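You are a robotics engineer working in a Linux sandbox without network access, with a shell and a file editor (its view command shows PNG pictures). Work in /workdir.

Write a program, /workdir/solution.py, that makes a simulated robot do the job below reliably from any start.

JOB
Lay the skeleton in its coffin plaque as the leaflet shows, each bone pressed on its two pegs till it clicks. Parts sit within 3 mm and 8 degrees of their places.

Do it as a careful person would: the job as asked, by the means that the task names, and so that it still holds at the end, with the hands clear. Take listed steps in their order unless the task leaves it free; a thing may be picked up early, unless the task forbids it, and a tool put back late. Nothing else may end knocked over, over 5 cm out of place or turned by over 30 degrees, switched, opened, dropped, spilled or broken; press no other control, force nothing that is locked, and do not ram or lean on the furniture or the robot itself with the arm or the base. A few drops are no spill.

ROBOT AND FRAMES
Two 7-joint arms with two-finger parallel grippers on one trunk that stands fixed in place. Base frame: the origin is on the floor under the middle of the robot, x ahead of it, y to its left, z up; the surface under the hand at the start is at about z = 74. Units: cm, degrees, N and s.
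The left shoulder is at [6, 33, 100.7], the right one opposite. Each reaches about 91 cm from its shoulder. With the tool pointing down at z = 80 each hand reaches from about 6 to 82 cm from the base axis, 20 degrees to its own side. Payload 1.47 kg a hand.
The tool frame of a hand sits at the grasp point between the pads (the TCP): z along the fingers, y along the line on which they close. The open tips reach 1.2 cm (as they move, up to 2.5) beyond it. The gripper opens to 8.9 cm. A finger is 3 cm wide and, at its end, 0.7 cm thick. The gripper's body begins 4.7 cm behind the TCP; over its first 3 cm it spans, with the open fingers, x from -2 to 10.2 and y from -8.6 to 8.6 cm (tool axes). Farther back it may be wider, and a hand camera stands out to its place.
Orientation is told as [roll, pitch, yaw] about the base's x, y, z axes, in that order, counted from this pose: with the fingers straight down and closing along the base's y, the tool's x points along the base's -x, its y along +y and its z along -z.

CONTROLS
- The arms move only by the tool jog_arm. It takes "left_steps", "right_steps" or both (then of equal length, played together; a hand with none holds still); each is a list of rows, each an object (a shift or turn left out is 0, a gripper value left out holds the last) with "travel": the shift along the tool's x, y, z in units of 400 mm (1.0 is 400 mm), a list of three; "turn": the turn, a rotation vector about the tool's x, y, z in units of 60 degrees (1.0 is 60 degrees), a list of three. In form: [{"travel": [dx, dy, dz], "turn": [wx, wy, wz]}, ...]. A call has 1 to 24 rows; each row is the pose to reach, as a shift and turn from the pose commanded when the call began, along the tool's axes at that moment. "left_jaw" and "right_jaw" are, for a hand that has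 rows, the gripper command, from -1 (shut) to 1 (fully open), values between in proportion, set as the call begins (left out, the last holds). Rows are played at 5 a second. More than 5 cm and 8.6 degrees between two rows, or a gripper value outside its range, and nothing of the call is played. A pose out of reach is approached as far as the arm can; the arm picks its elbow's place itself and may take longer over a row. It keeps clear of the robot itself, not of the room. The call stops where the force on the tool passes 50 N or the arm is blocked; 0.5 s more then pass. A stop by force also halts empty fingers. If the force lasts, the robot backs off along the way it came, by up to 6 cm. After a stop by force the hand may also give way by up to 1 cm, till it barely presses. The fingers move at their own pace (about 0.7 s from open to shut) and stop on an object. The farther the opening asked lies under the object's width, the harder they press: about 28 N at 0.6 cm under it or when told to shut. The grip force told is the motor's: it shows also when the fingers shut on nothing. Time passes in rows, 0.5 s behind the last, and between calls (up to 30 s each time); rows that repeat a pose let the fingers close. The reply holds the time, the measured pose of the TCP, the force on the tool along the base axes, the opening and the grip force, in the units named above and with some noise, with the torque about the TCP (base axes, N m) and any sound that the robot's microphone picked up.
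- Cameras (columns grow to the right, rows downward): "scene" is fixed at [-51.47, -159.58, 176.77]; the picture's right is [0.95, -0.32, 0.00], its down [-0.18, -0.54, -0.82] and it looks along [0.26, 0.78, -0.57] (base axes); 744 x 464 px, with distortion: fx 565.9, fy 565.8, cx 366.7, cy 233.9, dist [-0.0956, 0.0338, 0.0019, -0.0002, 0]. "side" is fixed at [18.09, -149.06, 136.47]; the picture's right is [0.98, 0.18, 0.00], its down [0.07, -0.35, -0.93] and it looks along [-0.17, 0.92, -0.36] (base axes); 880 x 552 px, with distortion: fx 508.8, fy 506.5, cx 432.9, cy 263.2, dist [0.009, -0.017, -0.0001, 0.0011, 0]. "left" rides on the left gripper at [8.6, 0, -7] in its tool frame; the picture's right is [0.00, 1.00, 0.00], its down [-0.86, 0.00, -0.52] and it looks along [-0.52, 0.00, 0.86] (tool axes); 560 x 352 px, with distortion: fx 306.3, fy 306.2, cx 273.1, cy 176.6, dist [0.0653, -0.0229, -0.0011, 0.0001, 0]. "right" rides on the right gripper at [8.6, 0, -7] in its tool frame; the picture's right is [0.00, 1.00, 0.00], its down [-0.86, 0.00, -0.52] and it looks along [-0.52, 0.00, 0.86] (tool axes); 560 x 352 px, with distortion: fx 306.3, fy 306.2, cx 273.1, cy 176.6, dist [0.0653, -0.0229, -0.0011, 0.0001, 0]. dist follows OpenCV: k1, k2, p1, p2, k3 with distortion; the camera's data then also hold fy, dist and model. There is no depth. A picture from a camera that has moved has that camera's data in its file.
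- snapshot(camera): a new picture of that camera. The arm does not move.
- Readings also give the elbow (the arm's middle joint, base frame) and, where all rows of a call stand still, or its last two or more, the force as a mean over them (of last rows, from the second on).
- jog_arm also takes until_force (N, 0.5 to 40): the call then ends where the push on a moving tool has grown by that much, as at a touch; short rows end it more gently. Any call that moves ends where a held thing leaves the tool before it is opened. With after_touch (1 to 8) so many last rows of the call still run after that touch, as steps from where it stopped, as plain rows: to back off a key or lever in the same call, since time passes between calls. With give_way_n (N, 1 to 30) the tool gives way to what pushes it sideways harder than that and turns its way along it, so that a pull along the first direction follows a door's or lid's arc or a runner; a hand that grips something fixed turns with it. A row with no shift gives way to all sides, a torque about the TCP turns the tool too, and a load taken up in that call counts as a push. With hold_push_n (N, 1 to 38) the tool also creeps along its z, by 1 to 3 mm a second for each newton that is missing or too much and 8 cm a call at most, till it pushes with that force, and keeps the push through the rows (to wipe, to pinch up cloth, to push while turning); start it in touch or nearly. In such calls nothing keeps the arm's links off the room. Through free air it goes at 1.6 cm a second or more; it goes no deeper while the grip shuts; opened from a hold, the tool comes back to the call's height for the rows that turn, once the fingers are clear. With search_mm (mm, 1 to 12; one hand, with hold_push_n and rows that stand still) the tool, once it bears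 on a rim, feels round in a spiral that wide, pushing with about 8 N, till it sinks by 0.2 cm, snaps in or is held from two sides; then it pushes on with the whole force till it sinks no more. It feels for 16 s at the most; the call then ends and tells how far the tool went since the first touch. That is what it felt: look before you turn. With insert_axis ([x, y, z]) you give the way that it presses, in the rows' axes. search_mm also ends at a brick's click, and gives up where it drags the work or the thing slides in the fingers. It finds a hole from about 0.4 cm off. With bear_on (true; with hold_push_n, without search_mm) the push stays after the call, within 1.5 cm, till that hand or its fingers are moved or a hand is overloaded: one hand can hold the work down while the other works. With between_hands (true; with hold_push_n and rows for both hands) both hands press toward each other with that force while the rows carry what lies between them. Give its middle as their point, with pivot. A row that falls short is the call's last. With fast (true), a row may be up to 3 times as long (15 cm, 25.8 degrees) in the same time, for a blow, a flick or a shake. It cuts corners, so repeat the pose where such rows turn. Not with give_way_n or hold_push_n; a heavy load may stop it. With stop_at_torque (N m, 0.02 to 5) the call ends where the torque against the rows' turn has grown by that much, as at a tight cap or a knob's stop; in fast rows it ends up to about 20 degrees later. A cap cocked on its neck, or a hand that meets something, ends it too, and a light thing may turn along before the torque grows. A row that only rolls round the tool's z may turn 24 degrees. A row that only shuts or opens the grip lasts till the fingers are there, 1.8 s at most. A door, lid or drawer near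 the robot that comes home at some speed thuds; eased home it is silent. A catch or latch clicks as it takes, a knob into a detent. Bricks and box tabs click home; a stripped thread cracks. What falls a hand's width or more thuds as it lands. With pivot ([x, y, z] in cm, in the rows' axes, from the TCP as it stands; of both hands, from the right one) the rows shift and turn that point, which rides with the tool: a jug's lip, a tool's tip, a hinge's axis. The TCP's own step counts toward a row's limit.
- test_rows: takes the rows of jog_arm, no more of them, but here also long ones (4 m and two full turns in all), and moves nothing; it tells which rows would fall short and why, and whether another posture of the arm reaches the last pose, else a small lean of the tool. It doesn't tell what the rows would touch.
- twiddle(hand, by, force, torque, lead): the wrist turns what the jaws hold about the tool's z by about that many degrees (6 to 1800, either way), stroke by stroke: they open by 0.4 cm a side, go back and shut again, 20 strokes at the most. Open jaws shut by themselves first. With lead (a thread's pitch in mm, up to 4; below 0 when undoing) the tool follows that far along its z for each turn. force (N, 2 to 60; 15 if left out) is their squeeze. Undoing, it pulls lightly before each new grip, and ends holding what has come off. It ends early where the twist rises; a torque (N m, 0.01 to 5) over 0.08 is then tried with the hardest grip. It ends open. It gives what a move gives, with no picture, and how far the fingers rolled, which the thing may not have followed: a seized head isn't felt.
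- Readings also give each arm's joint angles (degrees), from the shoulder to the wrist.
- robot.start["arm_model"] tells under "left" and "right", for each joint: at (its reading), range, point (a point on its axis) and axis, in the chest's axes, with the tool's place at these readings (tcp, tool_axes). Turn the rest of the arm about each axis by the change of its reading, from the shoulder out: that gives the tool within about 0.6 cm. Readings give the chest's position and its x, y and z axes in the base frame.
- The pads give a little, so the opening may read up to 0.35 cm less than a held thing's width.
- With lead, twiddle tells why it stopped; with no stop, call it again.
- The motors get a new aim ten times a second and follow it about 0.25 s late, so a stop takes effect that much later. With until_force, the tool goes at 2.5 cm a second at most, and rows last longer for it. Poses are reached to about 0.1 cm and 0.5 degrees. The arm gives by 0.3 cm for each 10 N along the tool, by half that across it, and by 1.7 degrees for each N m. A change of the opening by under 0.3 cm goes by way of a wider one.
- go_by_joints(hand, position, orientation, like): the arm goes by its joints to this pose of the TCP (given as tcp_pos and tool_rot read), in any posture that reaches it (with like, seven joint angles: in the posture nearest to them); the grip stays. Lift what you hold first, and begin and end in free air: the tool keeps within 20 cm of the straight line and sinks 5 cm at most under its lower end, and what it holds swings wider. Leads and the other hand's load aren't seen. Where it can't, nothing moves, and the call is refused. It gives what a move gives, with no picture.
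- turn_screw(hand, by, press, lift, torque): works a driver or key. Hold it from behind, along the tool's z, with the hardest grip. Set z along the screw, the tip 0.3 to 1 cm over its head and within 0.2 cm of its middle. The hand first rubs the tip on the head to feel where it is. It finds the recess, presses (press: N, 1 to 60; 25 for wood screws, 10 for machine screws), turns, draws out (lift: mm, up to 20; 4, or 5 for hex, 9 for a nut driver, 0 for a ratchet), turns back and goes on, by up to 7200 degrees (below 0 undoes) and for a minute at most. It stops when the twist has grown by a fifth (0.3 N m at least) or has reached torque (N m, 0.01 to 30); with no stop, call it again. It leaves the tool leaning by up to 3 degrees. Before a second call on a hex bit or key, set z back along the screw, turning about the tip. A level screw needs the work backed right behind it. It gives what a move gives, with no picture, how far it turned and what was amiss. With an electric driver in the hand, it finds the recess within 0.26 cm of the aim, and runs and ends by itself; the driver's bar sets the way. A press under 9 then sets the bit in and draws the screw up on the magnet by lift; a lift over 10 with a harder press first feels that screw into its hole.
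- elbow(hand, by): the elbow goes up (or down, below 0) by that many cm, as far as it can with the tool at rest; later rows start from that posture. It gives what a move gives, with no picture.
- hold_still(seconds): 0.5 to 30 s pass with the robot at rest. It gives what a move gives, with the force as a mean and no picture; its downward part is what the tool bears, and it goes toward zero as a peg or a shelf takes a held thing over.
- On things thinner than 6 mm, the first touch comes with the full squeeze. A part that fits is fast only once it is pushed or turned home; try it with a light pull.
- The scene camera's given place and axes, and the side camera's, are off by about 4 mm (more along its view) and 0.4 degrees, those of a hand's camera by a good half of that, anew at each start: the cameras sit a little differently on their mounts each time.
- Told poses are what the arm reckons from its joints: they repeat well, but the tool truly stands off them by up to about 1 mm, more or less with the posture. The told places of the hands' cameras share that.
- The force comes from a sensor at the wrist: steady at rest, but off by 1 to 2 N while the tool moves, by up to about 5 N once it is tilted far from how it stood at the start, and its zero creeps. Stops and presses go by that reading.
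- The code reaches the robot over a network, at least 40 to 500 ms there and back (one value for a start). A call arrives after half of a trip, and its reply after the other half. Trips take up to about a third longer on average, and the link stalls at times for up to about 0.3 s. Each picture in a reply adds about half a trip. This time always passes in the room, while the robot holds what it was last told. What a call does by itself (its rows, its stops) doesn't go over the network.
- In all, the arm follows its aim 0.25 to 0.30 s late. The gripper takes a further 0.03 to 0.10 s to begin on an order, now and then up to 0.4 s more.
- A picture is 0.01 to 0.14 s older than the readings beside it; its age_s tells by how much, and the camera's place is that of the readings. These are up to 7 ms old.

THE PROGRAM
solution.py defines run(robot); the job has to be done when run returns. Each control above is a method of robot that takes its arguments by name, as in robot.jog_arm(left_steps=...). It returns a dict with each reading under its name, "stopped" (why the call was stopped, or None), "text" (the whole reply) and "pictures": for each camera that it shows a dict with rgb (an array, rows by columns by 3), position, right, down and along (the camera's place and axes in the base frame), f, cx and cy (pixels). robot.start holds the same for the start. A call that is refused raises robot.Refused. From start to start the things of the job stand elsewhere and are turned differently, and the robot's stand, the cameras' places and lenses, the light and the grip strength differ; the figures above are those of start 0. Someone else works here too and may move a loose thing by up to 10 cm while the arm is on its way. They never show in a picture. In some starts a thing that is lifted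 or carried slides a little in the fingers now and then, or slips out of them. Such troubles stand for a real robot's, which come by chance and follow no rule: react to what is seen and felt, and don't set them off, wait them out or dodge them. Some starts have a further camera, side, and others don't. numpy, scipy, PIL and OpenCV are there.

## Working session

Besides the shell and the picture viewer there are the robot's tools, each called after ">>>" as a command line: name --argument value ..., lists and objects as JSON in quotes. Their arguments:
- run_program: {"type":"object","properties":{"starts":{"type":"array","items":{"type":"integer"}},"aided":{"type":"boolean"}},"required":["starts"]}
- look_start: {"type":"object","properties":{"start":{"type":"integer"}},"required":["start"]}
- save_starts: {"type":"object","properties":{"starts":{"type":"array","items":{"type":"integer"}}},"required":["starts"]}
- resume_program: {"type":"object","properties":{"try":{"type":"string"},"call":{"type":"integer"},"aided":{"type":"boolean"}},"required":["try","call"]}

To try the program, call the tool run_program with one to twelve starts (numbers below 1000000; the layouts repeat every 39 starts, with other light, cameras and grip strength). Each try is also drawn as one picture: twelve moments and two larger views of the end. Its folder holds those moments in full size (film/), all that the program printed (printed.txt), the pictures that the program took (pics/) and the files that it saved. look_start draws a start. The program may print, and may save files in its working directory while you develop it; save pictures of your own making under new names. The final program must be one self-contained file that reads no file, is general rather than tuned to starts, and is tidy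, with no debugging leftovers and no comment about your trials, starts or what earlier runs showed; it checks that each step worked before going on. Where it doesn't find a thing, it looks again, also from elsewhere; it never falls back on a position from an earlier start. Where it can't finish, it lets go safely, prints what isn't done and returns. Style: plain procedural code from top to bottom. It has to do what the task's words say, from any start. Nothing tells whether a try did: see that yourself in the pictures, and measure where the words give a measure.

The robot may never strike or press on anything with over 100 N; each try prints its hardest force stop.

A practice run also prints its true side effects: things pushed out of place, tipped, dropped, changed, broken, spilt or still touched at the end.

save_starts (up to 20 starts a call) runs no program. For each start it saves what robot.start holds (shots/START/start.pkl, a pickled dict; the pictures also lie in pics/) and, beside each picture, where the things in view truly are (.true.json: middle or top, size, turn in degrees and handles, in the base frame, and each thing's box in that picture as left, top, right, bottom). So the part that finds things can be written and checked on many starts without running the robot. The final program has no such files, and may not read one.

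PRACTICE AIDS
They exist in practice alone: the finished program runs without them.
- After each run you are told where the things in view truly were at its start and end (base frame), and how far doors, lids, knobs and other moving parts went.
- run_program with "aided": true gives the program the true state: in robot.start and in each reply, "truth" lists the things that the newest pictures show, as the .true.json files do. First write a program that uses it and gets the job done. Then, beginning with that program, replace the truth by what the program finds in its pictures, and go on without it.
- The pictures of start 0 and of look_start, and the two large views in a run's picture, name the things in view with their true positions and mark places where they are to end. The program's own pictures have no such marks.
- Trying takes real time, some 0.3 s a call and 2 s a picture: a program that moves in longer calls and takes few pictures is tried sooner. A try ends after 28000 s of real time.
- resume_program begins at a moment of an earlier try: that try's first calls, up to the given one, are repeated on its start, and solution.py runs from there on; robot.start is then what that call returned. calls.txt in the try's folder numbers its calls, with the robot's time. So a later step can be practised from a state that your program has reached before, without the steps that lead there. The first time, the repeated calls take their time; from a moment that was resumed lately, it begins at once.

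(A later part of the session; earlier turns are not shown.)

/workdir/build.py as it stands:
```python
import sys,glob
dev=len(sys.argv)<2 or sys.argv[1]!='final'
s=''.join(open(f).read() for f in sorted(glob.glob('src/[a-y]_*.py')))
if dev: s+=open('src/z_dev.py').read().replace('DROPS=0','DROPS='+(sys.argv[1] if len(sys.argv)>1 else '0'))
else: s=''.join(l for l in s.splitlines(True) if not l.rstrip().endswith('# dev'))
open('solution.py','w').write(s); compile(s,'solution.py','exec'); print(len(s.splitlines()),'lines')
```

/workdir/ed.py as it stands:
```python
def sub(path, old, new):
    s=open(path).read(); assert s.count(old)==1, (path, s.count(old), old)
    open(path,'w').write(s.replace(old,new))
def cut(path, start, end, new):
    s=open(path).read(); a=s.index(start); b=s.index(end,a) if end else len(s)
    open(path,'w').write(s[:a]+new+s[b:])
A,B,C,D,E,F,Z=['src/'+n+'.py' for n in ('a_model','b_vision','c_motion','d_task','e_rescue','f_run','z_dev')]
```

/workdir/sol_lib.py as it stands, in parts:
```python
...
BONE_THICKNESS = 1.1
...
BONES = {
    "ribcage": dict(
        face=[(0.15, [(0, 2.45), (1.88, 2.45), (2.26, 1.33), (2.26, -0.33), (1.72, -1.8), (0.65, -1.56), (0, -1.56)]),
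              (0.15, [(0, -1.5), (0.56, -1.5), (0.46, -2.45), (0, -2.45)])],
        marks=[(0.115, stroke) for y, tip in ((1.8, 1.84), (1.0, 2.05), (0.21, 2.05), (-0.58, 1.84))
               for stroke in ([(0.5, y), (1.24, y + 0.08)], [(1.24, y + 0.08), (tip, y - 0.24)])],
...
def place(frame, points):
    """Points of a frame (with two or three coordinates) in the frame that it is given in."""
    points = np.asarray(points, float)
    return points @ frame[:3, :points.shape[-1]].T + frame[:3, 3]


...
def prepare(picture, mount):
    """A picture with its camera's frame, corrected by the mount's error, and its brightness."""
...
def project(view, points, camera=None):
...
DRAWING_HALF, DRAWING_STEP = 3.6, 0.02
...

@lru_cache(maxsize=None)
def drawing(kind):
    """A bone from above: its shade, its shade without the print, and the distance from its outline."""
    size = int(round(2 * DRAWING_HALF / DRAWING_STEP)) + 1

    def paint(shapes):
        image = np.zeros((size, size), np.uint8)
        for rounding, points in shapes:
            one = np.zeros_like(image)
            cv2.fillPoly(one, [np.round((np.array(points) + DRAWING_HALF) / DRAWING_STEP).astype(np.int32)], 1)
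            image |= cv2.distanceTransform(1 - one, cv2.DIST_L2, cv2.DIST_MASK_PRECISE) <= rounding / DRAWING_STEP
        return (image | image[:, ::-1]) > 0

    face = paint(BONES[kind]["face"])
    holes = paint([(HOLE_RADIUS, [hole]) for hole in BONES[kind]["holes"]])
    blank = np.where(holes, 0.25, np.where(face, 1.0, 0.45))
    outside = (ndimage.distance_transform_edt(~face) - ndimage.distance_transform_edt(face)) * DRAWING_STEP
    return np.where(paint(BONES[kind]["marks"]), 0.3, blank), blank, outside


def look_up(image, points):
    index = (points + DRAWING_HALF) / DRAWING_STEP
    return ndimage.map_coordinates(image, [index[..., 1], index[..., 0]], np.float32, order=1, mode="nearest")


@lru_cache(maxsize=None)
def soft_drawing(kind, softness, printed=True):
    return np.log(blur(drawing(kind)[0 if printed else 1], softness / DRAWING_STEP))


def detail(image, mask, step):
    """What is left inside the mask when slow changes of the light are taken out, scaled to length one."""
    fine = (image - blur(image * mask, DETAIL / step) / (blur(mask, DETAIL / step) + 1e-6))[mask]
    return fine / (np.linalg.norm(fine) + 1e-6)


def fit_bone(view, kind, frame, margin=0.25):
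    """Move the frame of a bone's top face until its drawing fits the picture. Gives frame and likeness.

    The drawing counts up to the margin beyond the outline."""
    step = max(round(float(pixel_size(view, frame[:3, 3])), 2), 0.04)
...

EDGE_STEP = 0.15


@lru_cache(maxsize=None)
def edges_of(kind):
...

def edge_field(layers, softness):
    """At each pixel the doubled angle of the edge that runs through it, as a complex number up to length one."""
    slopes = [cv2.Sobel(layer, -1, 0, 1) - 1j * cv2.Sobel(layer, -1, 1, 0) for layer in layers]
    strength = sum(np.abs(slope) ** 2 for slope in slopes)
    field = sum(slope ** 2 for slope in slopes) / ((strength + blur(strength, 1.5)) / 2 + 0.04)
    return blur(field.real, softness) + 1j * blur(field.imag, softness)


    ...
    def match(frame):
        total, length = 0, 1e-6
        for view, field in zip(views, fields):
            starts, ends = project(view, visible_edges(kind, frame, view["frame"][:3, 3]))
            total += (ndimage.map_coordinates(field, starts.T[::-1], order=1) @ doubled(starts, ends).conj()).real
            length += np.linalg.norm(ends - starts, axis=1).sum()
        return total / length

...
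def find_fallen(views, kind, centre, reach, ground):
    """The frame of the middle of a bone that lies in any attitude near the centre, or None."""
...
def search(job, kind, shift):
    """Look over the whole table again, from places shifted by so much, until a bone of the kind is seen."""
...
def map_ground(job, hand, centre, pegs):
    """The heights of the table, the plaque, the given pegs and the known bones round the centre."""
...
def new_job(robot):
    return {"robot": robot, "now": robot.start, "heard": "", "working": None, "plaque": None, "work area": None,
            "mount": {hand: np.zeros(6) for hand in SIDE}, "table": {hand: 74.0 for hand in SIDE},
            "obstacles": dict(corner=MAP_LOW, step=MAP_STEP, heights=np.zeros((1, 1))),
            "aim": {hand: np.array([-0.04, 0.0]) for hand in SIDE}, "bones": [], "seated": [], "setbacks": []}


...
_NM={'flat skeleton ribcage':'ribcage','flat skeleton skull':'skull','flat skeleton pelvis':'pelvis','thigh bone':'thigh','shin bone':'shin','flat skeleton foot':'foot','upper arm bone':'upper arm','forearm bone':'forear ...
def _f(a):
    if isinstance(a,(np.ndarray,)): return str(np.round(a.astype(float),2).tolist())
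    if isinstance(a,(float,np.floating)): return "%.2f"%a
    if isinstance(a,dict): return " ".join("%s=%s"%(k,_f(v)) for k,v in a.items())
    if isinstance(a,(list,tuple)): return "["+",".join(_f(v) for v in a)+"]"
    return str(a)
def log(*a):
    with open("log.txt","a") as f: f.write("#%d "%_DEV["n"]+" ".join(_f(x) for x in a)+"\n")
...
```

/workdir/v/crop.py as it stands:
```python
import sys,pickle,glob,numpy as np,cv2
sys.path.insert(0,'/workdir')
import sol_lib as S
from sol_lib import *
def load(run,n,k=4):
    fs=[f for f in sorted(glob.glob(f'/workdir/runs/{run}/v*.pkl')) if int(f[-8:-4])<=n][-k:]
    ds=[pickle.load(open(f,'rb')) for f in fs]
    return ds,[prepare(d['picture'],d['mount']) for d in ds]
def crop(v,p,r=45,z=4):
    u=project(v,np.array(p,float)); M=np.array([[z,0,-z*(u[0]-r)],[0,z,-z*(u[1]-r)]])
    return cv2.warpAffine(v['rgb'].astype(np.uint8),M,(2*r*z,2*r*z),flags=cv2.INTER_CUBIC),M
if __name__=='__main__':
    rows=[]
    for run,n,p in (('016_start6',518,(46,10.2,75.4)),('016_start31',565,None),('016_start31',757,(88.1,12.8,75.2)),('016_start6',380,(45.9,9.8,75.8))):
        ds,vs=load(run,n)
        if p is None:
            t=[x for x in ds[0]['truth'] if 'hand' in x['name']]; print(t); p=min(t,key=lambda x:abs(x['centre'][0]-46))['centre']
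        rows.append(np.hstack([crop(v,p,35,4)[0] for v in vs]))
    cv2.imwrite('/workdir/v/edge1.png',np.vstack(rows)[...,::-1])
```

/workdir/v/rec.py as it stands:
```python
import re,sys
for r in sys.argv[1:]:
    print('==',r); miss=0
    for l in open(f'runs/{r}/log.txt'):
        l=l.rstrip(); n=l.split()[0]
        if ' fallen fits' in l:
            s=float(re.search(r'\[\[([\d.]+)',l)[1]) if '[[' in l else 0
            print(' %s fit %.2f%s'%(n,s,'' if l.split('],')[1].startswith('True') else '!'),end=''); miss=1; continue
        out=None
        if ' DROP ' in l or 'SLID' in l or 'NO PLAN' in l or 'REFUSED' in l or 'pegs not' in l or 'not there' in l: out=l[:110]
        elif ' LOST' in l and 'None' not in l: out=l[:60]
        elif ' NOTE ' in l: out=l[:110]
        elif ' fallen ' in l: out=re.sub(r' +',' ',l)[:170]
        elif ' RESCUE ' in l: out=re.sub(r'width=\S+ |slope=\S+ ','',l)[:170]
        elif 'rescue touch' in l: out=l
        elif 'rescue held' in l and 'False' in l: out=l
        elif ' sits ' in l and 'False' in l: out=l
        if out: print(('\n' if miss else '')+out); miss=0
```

```bash
cd /workdir; cp -r src src_v5; python3 build.py; cp solution.py sol_lib.py; python3 v/crop.py; python3 v/rec.py 016_start6 | head -150
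```

```text
1732 lines
[{'name': 'flat skeleton hand', 'centre': [48.8, 7.2, 74.5], 'size': [2.2, 2.8, 1.1], 'yaw': -9.0, 'tilt': 0, 'foot_top_z': [74.0, 75.1]}, {'name': 'flat skeleton hand', 'centre': [48.0, -2.0, 75.4], 'size': [2.2, 2.8, 1.1], 'yaw': -109.0, 'tilt': 90, 'foot_top_z': [74.0, 76.8]}]
== 016_start6
#138 DROP thigh 4 [53.09, -6.06, 82.97, -25.22, 55.0]
 #149 fit 0.96
#149 fallen thigh 4 [56.19, -7.34, 75.79] normal [0.0, 0.02, 1.0] votes [2.26,0] true [[[56.10,-7.40,75.70],0]]
#149 RESCUE hand=right pose=[56.04, -7.7, 77.82, 66.93, 10.0] play=0.45 overlap=0.72 way=[right,1,-1] lean=10 tilt=1.06 cost=-5.78
 #170 fit 0.93
#170 fallen thigh 4 [39.99, -7.93, 74.59] normal [0.02, 0.01, 1.0] votes [2.20,0] true [[[39.90,-8.00,74.50],0]]
#316 DROP upper arm 10 [64.38, 8.69, 82.93, 32.39, 55.0]
 #327 fit 0.39 #335 fit 0.56! #343 fit 0.34 #347 fit 0.92
#347 fallen upper arm 2 [73.33, 15.1, 74.81] normal [-0.12, -0.0, 0.99] votes [-0.73,0] true [[[73.30,15.20,74.50],180]]
 #355 fit 0.93
#355 fallen upper arm 4 [73.23, 15.23, 74.56] normal [0.07, -0.05, 1.0] votes [-1.46,0] true [[[73.30,15.20,74.50],180]]
#355 RESCUE hand=left pose=[73.22, 15.33, 77.07, 98.84, -26.0] play=0.45 overlap=0.62 way=[left,0,-1] lean=60 tilt=90.39 cost=80.32
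 #380 fit 0.69
#380 fallen upper arm 4 [45.9, 9.85, 75.82] normal [-0.88, -0.47, -0.0] votes [-0.16,0.36] true [[[45.90,9.80,75.80],90]]
#380 RESCUE hand=left pose=[47.74, 10.83, 77.07, 28.19, -26.0] play=0.45 overlap=0.70 way=[left,0,1] lean=60 tilt=3.99 cost=4.42
 #401 fit 0.79
#401 fallen upper arm 4 [46.06, 10.0, 74.52] normal [0.0, -0.02, 1.0] votes [1.66,0] true [[[46.10,10.00,74.50],0]]
#475 DROP hand 13 [51.68, 12.81, 81.83, 3.83, 10.0]
 #486 fit 0.70
#486 fallen hand 4 [45.57, 13.15, 74.5] normal [0.02, -0.01, 1.0] votes [-0.67,0] true [[[45.60,13.10,74.50],180]]
 #497 fit 0.72
#497 fallen hand 4 [45.6, 13.17, 74.49] normal [0.01, 0.01, 1.0] votes [-1.04,0] true [[[45.60,13.10,74.50],180]]
#497 RESCUE hand=left pose=[45.69, 13.21, 77.06, 24.66, -26.0] play=0.45 overlap=0.63 way=[left,0,1] lean=60 tilt=95.04 cost=75.54
 #518 fit 0.49 #526 fit 0.41! #534 fit 0.25! #542 fit 0.33 #550 fit 0.28 #561 fit 0.22 #569 fit 0.40! #577 fit 0.26 #587 fit 0.30!
#603 close look: not there hand [46.0, 10.0, 75.08] [[hand,0.87]]
 #618 fit 0.67
#618 fallen hand 4 [48.11, 8.39, 74.47] normal [0.04, 0.07, 1.0] votes [-1.06,0] true [[[46.00,10.20,75.40],90],[[48.10,8.40,74.50],180]]
#618 RESCUE hand=left pose=[48.06, 8.31, 77.05, -121.69, -26.0] play=0.45 overlap=0.59 way=[left,1,1] lean=60 tilt=89.68 cost=76.07
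#621 rescue touch [-0.01, -0.08, 2.22, 0.0, -0.4]
#623 rescue held 3.73 False
 #633 fit 0.73
#633 fallen hand 4 [48.13, 8.37, 74.5] normal [0.03, 0.05, 1.0] votes [-0.91,0] true [[[45.90,10.20,75.40],90],[[48.10,8.40,74.50],180]]
#633 RESCUE hand=left pose=[48.22, 8.32, 77.06, -31.71, -26.0] play=0.45 overlap=0.58 way=[left,0,1] lean=60 tilt=93.70 cost=79.54
 #653 fit 0.84
#653 fallen hand 4 [45.57, 4.87, 74.61] normal [0.0, 0.02, 1.0] votes [1.98,0] true [[[45.90,10.20,75.40],90],[[45.50,4.90,74.50],0]]
 #661 fit 0.76
#661 fallen hand 4 [45.55, 4.9, 74.59] normal [-0.01, -0.03, 1.0] votes [1.87,0] true [[[45.90,10.20,75.40],90],[[45.50,4.90,74.50],0]]
#680 close look: not there hand [46.0, 10.0, 75.14] []
#684 close look: not there hand [46.24, 9.78, 75.14] []
#690 close look: not there hand [46.19, 9.82, 75.14] []
#694 close look: not there hand [46.23, 9.85, 75.08] []
#700 close look: not there hand [46.26, 9.86, 75.08] []
#704 close look: not there hand [46.17, 9.82, 75.14] []
#710 close look: not there hand [46.18, 9.8, 75.14] []
#714 close look: not there hand [46.24, 9.84, 75.08] []
#720 close look: not there hand [46.24, 9.87, 75.08] []
#724 close look: not there hand [46.14, 9.8, 75.14] []
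#730 close look: not there hand [46.18, 9.8, 75.14] []
```

View /workdir/v/edge1.png

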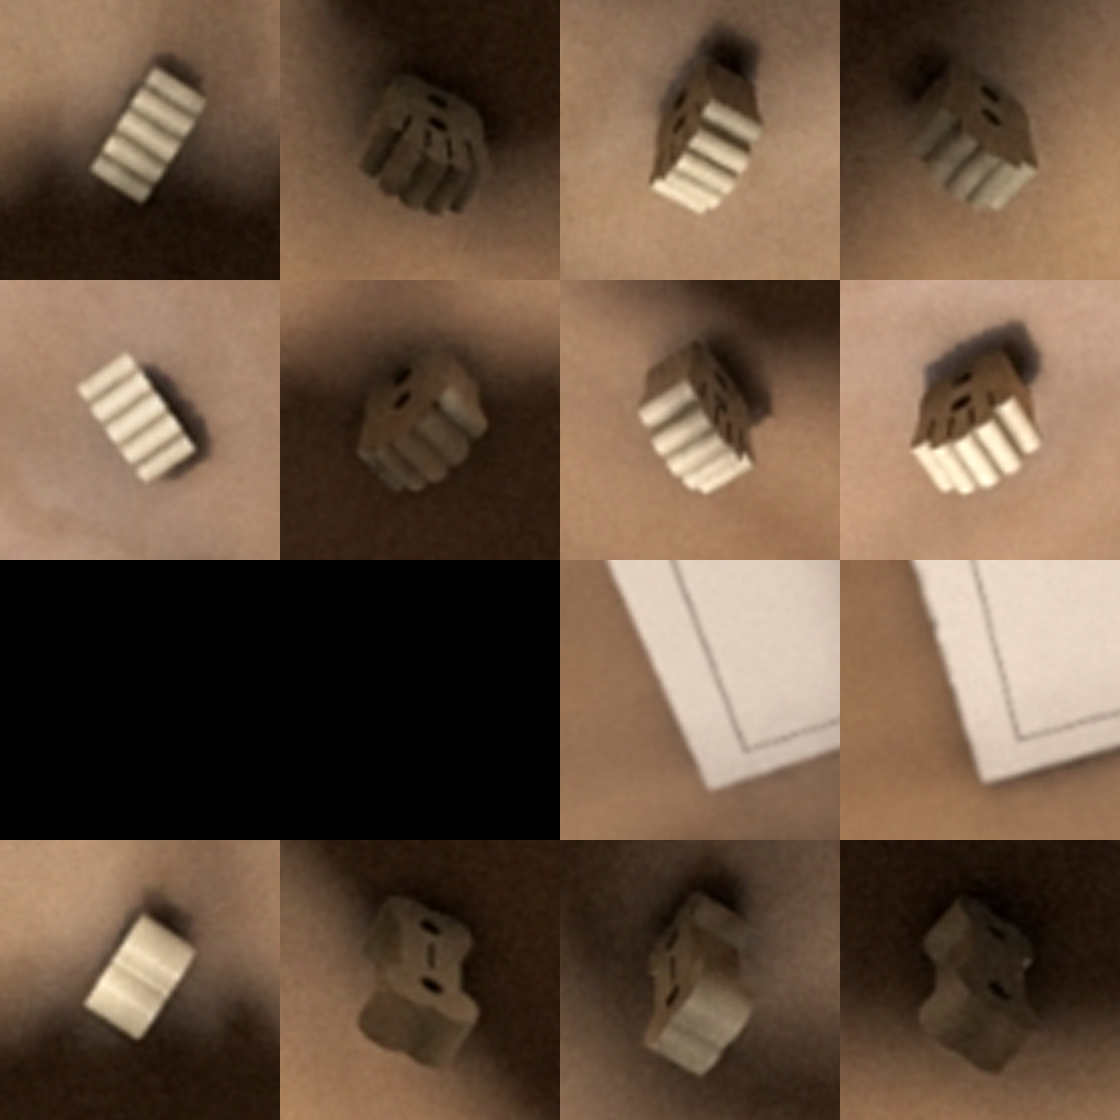

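```bash
cd /workdir; cat > v/cases.py <<'EOF'
import sys,pickle,glob,re,os,numpy as np
sys.path.insert(0,'/workdir')
import sol_lib as S
from sol_lib import *
from sol_lib import _NM
def cases(batches=('016',)):
    out=[]
    for b in batches:
      for run in sorted(glob.glob(f'/workdir/runs/{b}_start*')):
        kind=None; last=0
        snaps=sorted(int(f[-8:-4]) for f in glob.glob(run+'/v*.pkl'))
        for l in open(run+'/log.txt'):
            n=int(l.split()[0][1:])
            m=re.match(r'#\d+ (?:NO )?PLAN (ribcage|skull|pelvis|thigh|shin|foot|upper arm|forearm|hand)',l)
            if m: kind=m[1]
            if ' fallen fits' in l:
                s=float(re.search(r'\[\[([\d.]+)',l)[1]) if '[[' in l else 0
                out.append(dict(run=os.path.basename(run),n=n,kind=kind,old=s,snaps=[x for x in snaps if last<x<=n][-4:]))
            if ' fallen fits' in l or ' plaque ' in l or 'close look' in l or ' sits ' in l or 'hover' in l or 'gripped' in l: last=n
    return out
def load(c):
    ds=[pickle.load(open(f"/workdir/runs/{c['run']}/v{n:04d}.pkl",'rb')) for n in c['snaps']]
    vs=[prepare(d['picture'],d['mount']) for d in ds]
    if not ds: return None
    hand=ds[-1]['hand']; table=ds[-1]['table'][hand]
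    def aim(v):
        ray=v['told'][:3,:3]@[0,-np.sin(np.radians(6)),np.cos(np.radians(6))]; p=v['told'][:3,3]
        return p+ray*(table+1.5-p[2])/ray[2]
    centre=aim(vs[-1]); keep=[i for i,v in enumerate(vs) if np.linalg.norm(aim(v)-centre)<1.2]
    vs=[vs[i] for i in keep]; ds=[ds[i] for i in keep]
    truth={}
    for d in ds:
        for x in d['truth'] or []:
            if x['name'] in _NM: truth[(x['name'],tuple(np.round(x['centre'])))]=x
    job=new_job(type("R",(),{"start":0})); job.update(plaque=ds[-1]['plaque'],table=ds[-1]['table'],seated=ds[-1]['seated'],working=hand)
    return job,hand,vs,centre,list(truth.values())
if __name__=='__main__':
    cs=cases(); print(len(cs))
    for c in cs:
        r=load(c)
        if r is None: print(c); continue
        job,hand,vs,centre,truth=r
        t=[(x['centre'],x['tilt']) for x in truth if _NM[x['name']]==c['kind'] and np.abs(np.array(x['centre'])[:2]-centre[:2]).max()<8.5]
        print(c['run'][4:],c['n'],c['kind'],len(vs),c['old'],centre[:2].round(0),t)
EOF
python3 v/cases.py > v/cases.txt; wc -l v/cases.txt; awk 'NR<130' v/cases.txt | cut -c1-130
```

```text
219 v/cases.txt
218
start0 122 pelvis 4 0.93 [65. 10.] [([64.7, 9.7, 75.7], 0)]
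start0 143 pelvis 4 0.88 [56. -2.] [([56.1, -2.0, 74.5], 0)]
start0 250 shin 4 0.91 [56.  2.] [([54.2, 1.4, 74.5], 180)]
start0 271 shin 4 0.7 [54. -6.] [([54.0, -6.0, 76.1], 90)]
start0 292 shin 4 0.9 [54. -6.] [([54.0, -6.1, 74.5], 0)]
start0 374 upper arm 4 0.88 [67. 18.] [([67.3, 21.0, 74.5], 180)]
start0 397 upper arm 4 0.9 [54. -6.] [([52.4, -7.3, 74.5], 0), ([48.6, -0.5, 74.5], 0)]
start0 442 upper arm 4 0.79 [67. 14.] [([67.1, 13.7, 75.7], 0)]
start0 466 upper arm 4 0.84 [52. -2.] [([52.0, -2.0, 74.5], 0)]
start1 81 skull 2 0.82 [69. -0.] [([70.7, 1.2, 76.4], 18)]
start1 104 skull 4 0.86 [46. -6.] [([45.8, -5.9, 74.5], 0)]
start1 152 pelvis 4 0.82 [65.  1.] [([67.2, -2.7, 75.3], 16)]
start1 160 pelvis 4 0.88 [67. -3.] [([67.2, -2.7, 75.3], 16)]
start1 168 pelvis 4 0.38 [ 65. -12.] []
start1 176 pelvis 4 0.4 [52.  1.] []
start1 180 pelvis 2 0.63 [78.  1.] []
start1 190 pelvis 4 0.4 [65. 14.] []
start1 200 pelvis 4 0.34 [ 52. -12.] []
start1 204 pelvis 2 0.63 [ 78. -12.] []
start1 214 pelvis 4 0.43 [52. 14.] []
start1 221 pelvis 2 0.68 [78. 14.] []
start1 365 pelvis 4 0.84 [53. -1.] [([52.7, -2.0, 75.1], 13)]
start1 380 pelvis 4 0.87 [53. -4.] [([47.2, -3.7, 74.5], 180)]
start1 388 pelvis 4 0.9 [47. -4.] [([47.2, -3.7, 74.5], 180)]
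start1 403 pelvis 4 0.85 [47. -4.] [([41.5, -8.4, 74.5], 180)]
start1 411 pelvis 4 0.89 [41. -8.] [([41.5, -8.4, 74.5], 180)]
start1 436 pelvis 4 0.82 [46. -6.] [([46.0, -6.1, 75.4], 90)]
start1 461 pelvis 4 0.88 [46. -6.] [([46.3, -6.0, 74.5], 0)]
start1 506 thigh 4 0.9 [57.  4.] [([57.2, 1.6, 75.7], 0)]
start1 527 thigh 4 0.88 [46. -6.] [([46.1, -5.9, 74.5], 0)]
start1 628 shin 4 0.74 [56.  8.] [([53.8, 9.8, 76.1], 90), ([56.3, 4.5, 75.8], 0)]
start1 649 shin 4 0.72 [42. -0.] [([39.0, -0.4, 74.9], 90)]
start1 670 shin 4 0.9 [42. -0.] [([41.9, 0.0, 74.5], 0)]
start1 711 foot 4 0.85 [47.  8.] [([41.9, 4.7, 74.5], 180)]
start1 719 foot 4 0.78 [42.  5.] [([41.9, 4.7, 74.5], 180)]
start1 740 foot 4 0.57 [42. -0.] [([42.0, 0.0, 75.4], 90)]
start1 761 foot 4 0.77 [42. -0.] [([41.9, 0.0, 74.5], 0)]
start1 899 forearm 4 0.34 [57. 19.] []
start1 907 forearm 4 0.42 [57.  6.] []
start1 915 forearm 4 0.33 [44. 19.] []
start1 923 forearm 4 0.37 [70. 19.] []
start1 931 forearm 4 0.36 [57. 32.] []
start1 942 forearm 4 0.41 [44.  6.] []
start1 950 forearm 4 0.72 [70.  6.] [([66.3, 1.7, 75.8], 0)]
start1 958 forearm 4 0.52 [66.  2.] [([66.3, 1.7, 75.8], 0)]
start1 966 forearm 4 0.3 [44. 32.] []
start1 977 forearm 4 0.85 [70. 32.] [([68.2, 28.0, 74.5], 0)]
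start1 985 forearm 4 0.87 [68. 28.] [([68.2, 28.0, 74.5], 0)]
start2 87 skull 4 0.67 [65. -5.] [([69.7, -12.9, 74.5], 180)]
start2 95 skull 4 0.91 [ 70. -13.] [([69.7, -12.9, 74.5], 180)]
start2 119 skull 4 0.71 [46. 10.] [([46.0, 11.0, 75.9], 90)]
start2 140 skull 4 0.81 [46. 10.] [([46.3, 10.1, 74.5], 0)]
start2 184 pelvis 4 0.88 [ 60. -10.] [([60.5, -11.4, 74.5], 0)]
start2 435 forearm 4 0.89 [63. 11.] [([63.1, 10.5, 74.5], 0)]
start2 517 hand 4 0.67 [52. -6.] [([47.9, -7.3, 75.7], 180)]
start2 525 hand 4 0.73 [48. -7.] [([47.9, -7.3, 75.7], 180)]
start2 549 hand 4 0.73 [46. 10.] [([43.7, 10.7, 74.5], 0)]
start3 183 thigh 4 0.44 [59.  8.] []
start3 191 thigh 4 0.49 [59. -5.] [([56.5, -2.5, 75.8], 0)]
start3 199 thigh 4 0.82 [46.  8.] [([48.3, 7.7, 74.9], 90)]
start3 222 thigh 4 0.89 [38. -4.] [([37.6, -3.9, 74.5], 180)]
start3 244 thigh 4 0.91 [38. -4.] [([38.3, -3.6, 74.5], 180)]
start3 265 thigh 4 0.95 [38. -4.] [([35.1, -3.8, 74.5], 0)]
start3 348 foot 4 0.43 [44.  2.] [([35.5, 5.6, 74.8], 90)]
start3 358 foot 4 0.4 [ 44. -11.] [([38.3, -13.6, 74.5], 0)]
start3 366 foot 4 0.72 [31.  2.] [([35.5, 5.6, 74.8], 90)]
start3 374 foot 4 0.75 [36.  6.] [([35.5, 5.6, 74.8], 90)]
start3 398 foot 4 0.85 [38. -4.] [([37.6, -3.8, 74.5], 0)]
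start3 442 foot 4 0.74 [40. -1.] [([37.6, 4.2, 74.5], 180), ([47.8, -2.4, 75.8], 0)]
start3 450 foot 4 0.88 [38.  4.] [([37.6, 4.2, 74.5], 180)]
start3 471 foot 4 0.67 [38. -4.] [([37.7, -1.7, 74.8], 90)]
start3 492 foot 4 0.84 [38. -4.] [([37.4, -3.9, 74.5], 0)]
start3 574 forearm 4 0.33 [49. 12.] []
start3 582 forearm 4 0.43 [49. -1.] []
start3 593 forearm 4 0.25 [36. 12.] []
start3 601 forearm 4 0.75 [62. 12.] [([58.2, 7.8, 75.0], 43)]
start3 609 forearm 4 0.78 [58.  8.] [([58.2, 7.8, 75.0], 43)]
start3 630 forearm 4 0.85 [38. -4.] [([33.8, 3.2, 74.5], 0), ([38.0, -4.0, 74.5], 0)]
start31 87 skull 4 0.93 [48. -2.] [([51.5, -3.5, 74.5], 0)]
start31 242 foot 4 0.8 [51. -9.] [([48.8, -15.8, 74.5], 180)]
start31 250 foot 4 0.88 [ 49. -16.] [([48.8, -15.8, 74.5], 180)]
start31 271 foot 4 0.91 [48. -2.] [([46.3, -1.6, 74.5], 0)]
start31 314 foot 4 0.47 [60.  3.] [([52.9, 6.4, 74.5], 0), ([57.5, 0.2, 75.8], 0)]
start31 324 foot 4 0.41 [ 60. -10.] []
start31 332 foot 4 0.89 [47.  3.] [([52.9, 6.4, 74.5], 0)]
start31 340 foot 4 0.91 [53.  7.] [([52.9, 6.4, 74.5], 0), ([57.5, 0.2, 75.8], 0)]
start31 403 upper arm 4 0.82 [ 74. -17.] [([75.9, -19.1, 74.9], 90)]
start31 424 upper arm 4 0.7 [48. -2.] [([48.0, -1.9, 74.9], 90)]
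start31 442 upper arm 4 0.92 [48. -3.] [([49.0, -0.3, 74.5], 0)]
start31 533 hand 4 0.74 [63. -9.] [([62.6, -16.2, 74.5], 180)]
start31 541 hand 4 0.79 [ 63. -16.] [([62.6, -16.2, 74.5], 180)]
start31 565 hand 4 0.52 [48. -2.] [([48.0, -2.0, 75.4], 90)]
start31 573 hand 4 0.22 [ 48. -15.] []
start31 581 hand 4 0.41 [61. -2.] []
start31 591 hand 4 0.43 [48. 11.] [([48.8, 7.2, 74.5], 0)]
start31 601 hand 4 0.34 [ 35. -15.] []
start31 609 hand 4 0.35 [ 61. -15.] []
start31 619 hand 4 0.36 [61. 11.] []
start31 629 hand 4 0.26 [ 48. -28.] []
start31 633 hand 2 0.59 [74. -2.] []
start31 699 hand 2 0.65 [69. -2.] [([67.6, 3.4, 75.8], 0)]
start31 707 hand 4 0.37 [ 69. -15.] []
start31 715 hand 4 0.41 [56. -2.] [([48.0, -2.0, 75.4], 90)]
start31 719 hand 2 0.59 [82. -2.] []
start31 729 hand 4 0.43 [69. 11.] [([67.6, 3.4, 75.8], 0)]
start31 739 hand 4 0.31 [ 56. -15.] []
start31 743 hand 2 0.65 [ 82. -15.] []
start31 753 hand 4 0.33 [56. 11.] []
start31 757 hand 2 0.7 [82. 11.] []
start31 761 hand 2 0.65 [88. 13.] []
start31 771 hand 4 0.27 [ 69. -28.] []
start31 779 hand 4 0.49 [43. -2.] [([48.0, -2.0, 75.4], 90)]
start31 789 hand 4 0.28 [69. 24.] []
start31 799 hand 4 0.29 [ 56. -28.] []
start31 803 hand 2 0.73 [ 82. -28.] []
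start31 811 hand 4 0.28 [ 43. -15.] []
start31 821 hand 4 0.35 [43. 11.] []
start31 829 hand 4 0.27 [56. 24.] []
start31 836 hand 2 0.47 [82. 24.] []
start31 846 hand 4 0.23 [ 43. -28.] []
start31 856 hand 4 0.3 [43. 24.] []
start31 862 hand 2 0.52 [ 82. -41.] []
start31 904 hand 2 0.62 [69. -2.] [([67.6, 3.4, 75.8], 0)]
start31 912 hand 4 0.37 [ 69. -15.] []
start31 920 hand 4 0.42 [56. -2.] [([48.0, -2.0, 75.4], 90)]
start31 927 hand 2 0.55 [82. -2.] []
start31 937 hand 4 0.45 [69. 11.] [([67.6, 3.4, 75.8], 0)]
start31 947 hand 4 0.31 [ 56. -15.] []
```

```bash
cd /workdir; cat > /tmp/e.py <<'EOF'
from ed import *
cut(B,'@lru_cache(maxsize=None)\ndef edges_of(kind):','def edge_field(','''@lru_cache(maxsize=None)
def edges_of(kind):
    """Points along a bone's edges, about its middle, with their directions and with two normals each: an edge
    shows to a camera that one of them faces. The edges are the outline and the holes on both faces, and the
    creases between the knobs, fingers and toes."""
    _, blank, outside = drawing(kind)
    rows = []
    for mask, has_wall in ((outside < 0, 1), (blank < 0.3, 0)):
        for contour in cv2.findContours(mask.astype(np.uint8), cv2.RETR_EXTERNAL, cv2.CHAIN_APPROX_NONE)[0]:
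            line = ndimage.gaussian_filter1d(contour[:, 0] * DRAWING_STEP - DRAWING_HALF, 3, axis=0, mode="wrap")
            steps = np.roll(line, -1, 0) - line
            lengths = np.linalg.norm(steps, axis=1)
            along = steps / lengths[:, None]
            walls = along[:, ::-1] * [-has_wall, has_wall]
            for index in np.searchsorted(np.cumsum(lengths), np.arange(0, lengths.sum() - 0.05, EDGE_STEP)):
                rows += [[*line[index], face * BONE_THICKNESS / 2, *along[index], 0, *walls[index], 0, 0, 0, face * 1.4]
                         for face in (1, -1)]
            bend = ((np.roll(along, -6, 0) - np.roll(along, 6, 0)) * walls).sum(1)
            for index in np.flatnonzero((bend > 0.6) & (bend == ndimage.maximum_filter1d(bend, 15, mode="wrap"))):
                rows += [[*line[index], z, 0, 0, 1, *0.3 * walls[index], 0, 0, 0, 0] for z in ACROSS]
    return np.hsplit(np.array(rows), 4)


def visible_edges(kind, middle, camera):
    """The starts and the ends of the short pieces of edge that a camera at that point sees of a bone."""
    points, directions, walls, faces = edges_of(kind)
    toward = place(np.linalg.inv(middle), camera)
    toward /= np.linalg.norm(toward)
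    seen = np.maximum(walls @ toward, faces @ toward) > 0.15
    if OCC:
        rays = points[seen] + np.multiply.outer([0.3, 0.6, 1.0, 1.5], toward)[:, None]
        cells = np.clip((rays[..., :2] + DRAWING_HALF) / DRAWING_STEP, 0, 360).astype(int)
        seen[seen] = ~((drawing(kind)[2][cells[..., 1], cells[..., 0]] < -0.05) & (np.abs(rays[..., 2]) < BONE_THICKNESS / 2)).any(0)
    across = points @ [toward[1], -toward[0], 0]
    rims = [(*points[end, :2], z) for end in (across.argmin(), across.argmax()) for z in ACROSS]
    starts = np.vstack([points[seen], rims])
    return place(middle, [starts, starts + EDGE_STEP * np.vstack([directions[seen], [[0, 0, 1]] * len(rims)])])


''')
sub(B,'EDGE_STEP = 0.15\n','EDGE_STEP = 0.15\nACROSS = np.arange(-0.45, 0.5, EDGE_STEP)\nOCC=True\n')
EOF
python3 /tmp/e.py 2>&1 || PYTHONPATH=. python3 /tmp/e.py; python3 build.py; cp solution.py sol_lib.py
cat > v/hard.py <<'EOF'
from cases import *
from crop import crop
import time
for k in BONES:
    p,d,w,f=edges_of(k); print(k,len(p),np.unique(p[d[:,2]==1][:,:2].round(2),axis=0).tolist())
hard=[('016_start6',518),('016_start31',565),('016_start1',740),('016_start6',380),('016_start3',471),('016_start2',517),('016_start0',271),('016_start2',119)]
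cs={(c['run'],c['n']):c for c in cases()}
S.log=lambda *a: print('   ',S._f(a[1]))
rows=[]
for key in hard:
    c=cs[key]; job,hand,vs,centre,truth=load(c)
    t=min([x for x in truth if _NM[x['name']]==c['kind']],key=lambda x:np.linalg.norm(x['centre'][:2]-centre[:2]))
    print(key,c['kind'],c['old'],t['centre'],t['tilt'])
    for occ in (False,True):
        S.OCC=occ; t0=time.time()
        m=find_fallen(vs,c['kind'],centre,8,map_ground(job,hand,centre,[]))
    print('    time',time.time()-t0)
    if m is not None:
        row=[]
        for v in vs:
            im,M=crop(v,m[:3,3],35,4); a,b=project(v,visible_edges(c['kind'],m,v['frame'][:3,3]))
            for p,q in zip(a,b): cv2.line(im,tuple((M@[*p,1]).astype(int).tolist()),tuple((M@[*q,1]).astype(int).tolist()),(0,255,0),1)
            row.append(im)
        rows.append(np.hstack(row))
cv2.imwrite('/workdir/v/edge1.png',np.vstack(rows[:4])[...,::-1])
EOF
cd v; python3 hard.py
```

```text
1743 lines
ribcage 294 [[-0.7, -1.76], [0.71, -1.75]]
skull 238 [[-1.28, -1.12], [1.28, -1.1]]
pelvis 233 [[-0.0, -1.01]]
thigh 256 [[-0.64, -1.43], [-0.63, 1.42], [-0.02, 2.37], [-0.0, -2.37], [0.63, -1.42], [0.64, 1.43]]
shin 234 [[-0.64, -1.03], [-0.63, 1.02], [-0.02, 1.97], [-0.0, -1.97], [0.63, -1.02], [0.64, 1.03]]
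foot 162 [[-0.32, -1.24], [0.34, -1.24]]
upper arm 222 [[-0.64, -0.77], [-0.63, 0.76], [-0.02, 1.71], [-0.0, -1.71], [0.63, -0.76], [0.64, 0.77]]
forearm 206 [[-0.64, -0.47], [-0.63, 0.46], [-0.02, 1.41], [-0.0, -1.41], [0.63, -0.46], [0.64, 0.47]]
hand 190 [[-0.68, -0.73], [-0.24, -1.17], [0.25, -1.17], [0.68, -0.73]]Traceback (most recent call last):
  File "/workdir/v/hard.py", line 12, in <module>
    t=min([x for x in truth if _NM[x['name']]==c['kind']],key=lambda x:np.linalg.norm(x['centre'][:2]-centre[:2]))
                               ^^^
NameError: name '_NM' is not defined
```

```bash
cd /workdir/v; sed -i 's/^import time/import time\nfrom sol_lib import _NM/' hard.py; python3 hard.py | tail -32
```

```text
('016_start6', 518) hand 0.49 [46.0, 10.1, 75.4] 90
    [[0.50,[46.04, 10.07, 75.53],True],[0.27,[46.73, 1.71, 77.31],True],[0.26,[47.89, 2.26, 75.63],False]]
    [[0.51,[46.05, 10.06, 75.53],True],[0.27,[46.73, 1.71, 77.29],True],[0.25,[47.91, 2.25, 75.65],True]]
    time 10.925490617752075
('016_start31', 565) hand 0.52 [48.0, -2.0, 75.4] 90
    [[0.42,[48.02, -1.93, 75.29],True],[0.32,[54.78, -3.52, 76.73],True],[0.25,[54.13, -2.62, 75.91],True]]
    [[0.52,[47.99, -1.92, 75.44],True],[0.31,[54.38, -3.06, 74.89],False],[0.25,[54.08, -2.97, 75.78],True]]
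    time 15.673274040222168
('016_start1', 740) foot 0.57 [42.0, 0.0, 75.4] 90
    [[0.57,[41.98, 0.02, 75.41],True],[0.33,[49.6, 3.83, 76.22],True],[0.30,[49.61, 2.97, 75.81],True]]
    [[0.57,[41.98, 0.02, 75.41],True],[0.33,[49.6, 3.82, 76.22],True],[0.31,[49.62, 2.88, 75.83],True]]
    time 12.056886434555054
('016_start6', 380) upper arm 0.69 [45.9, 9.8, 75.8] 90
    [[0.64,[45.9, 9.84, 75.82],True],[0.25,[46.74, 1.49, 77.53],True],[0.25,[52.61, 5.69, 75.9],True]]
    [[0.65,[45.9, 9.84, 75.82],True],[0.31,[46.43, 9.55, 76.07],True],[0.24,[52.33, 4.76, 76.87],True]]
    time 7.894976615905762
('016_start3', 471) foot 0.67 [37.7, -1.7, 74.8] 90
    [[0.61,[37.7, -1.57, 74.98],True],[0.38,[33.99, 3.02, 74.96],True],[0.32,[44.83, -2.4, 76.29],True]]
    [[0.61,[37.7, -1.57, 74.98],True],[0.38,[33.97, 3.03, 74.95],True],[0.33,[45.16, -0.82, 76.38],True]]
    time 15.583721160888672
('016_start2', 517) hand 0.67 [47.9, -7.3, 75.7] 180
    [[0.64,[47.96, -7.33, 75.72],True],[0.42,[55.32, -3.61, 76.25],False],[0.39,[50.96, -3.66, 76.64],True]]
    [[0.65,[47.96, -7.33, 75.72],True],[0.42,[56.35, -3.57, 76.49],False],[0.39,[50.94, -3.75, 76.72],True]]
    time 14.683931112289429
('016_start0', 271) shin 0.7 [54.0, -6.0, 76.1] 90
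    [[0.65,[53.92, -5.93, 76.14],True],[0.53,[48.46, -0.46, 74.36],True],[0.41,[48.25, -0.53, 74.91],True]]
    [[0.66,[53.92, -5.93, 76.14],True],[0.53,[48.46, -0.46, 74.36],True],[0.41,[48.25, -0.53, 74.91],True]]
    time 6.727970361709595
('016_start2', 119) skull 0.71 [46.0, 11.0, 75.9] 90
    [[0.69,[45.95, 10.99, 75.91],True],[0.48,[45.82, 10.31, 76.19],True],[0.38,[45.58, 10.36, 76.19],True]]
    [[0.69,[45.95, 11.01, 75.93],True],[0.48,[45.82, 10.31, 76.19],True],[0.37,[45.77, 10.08, 75.97],True]]
    time 12.819518566131592
```

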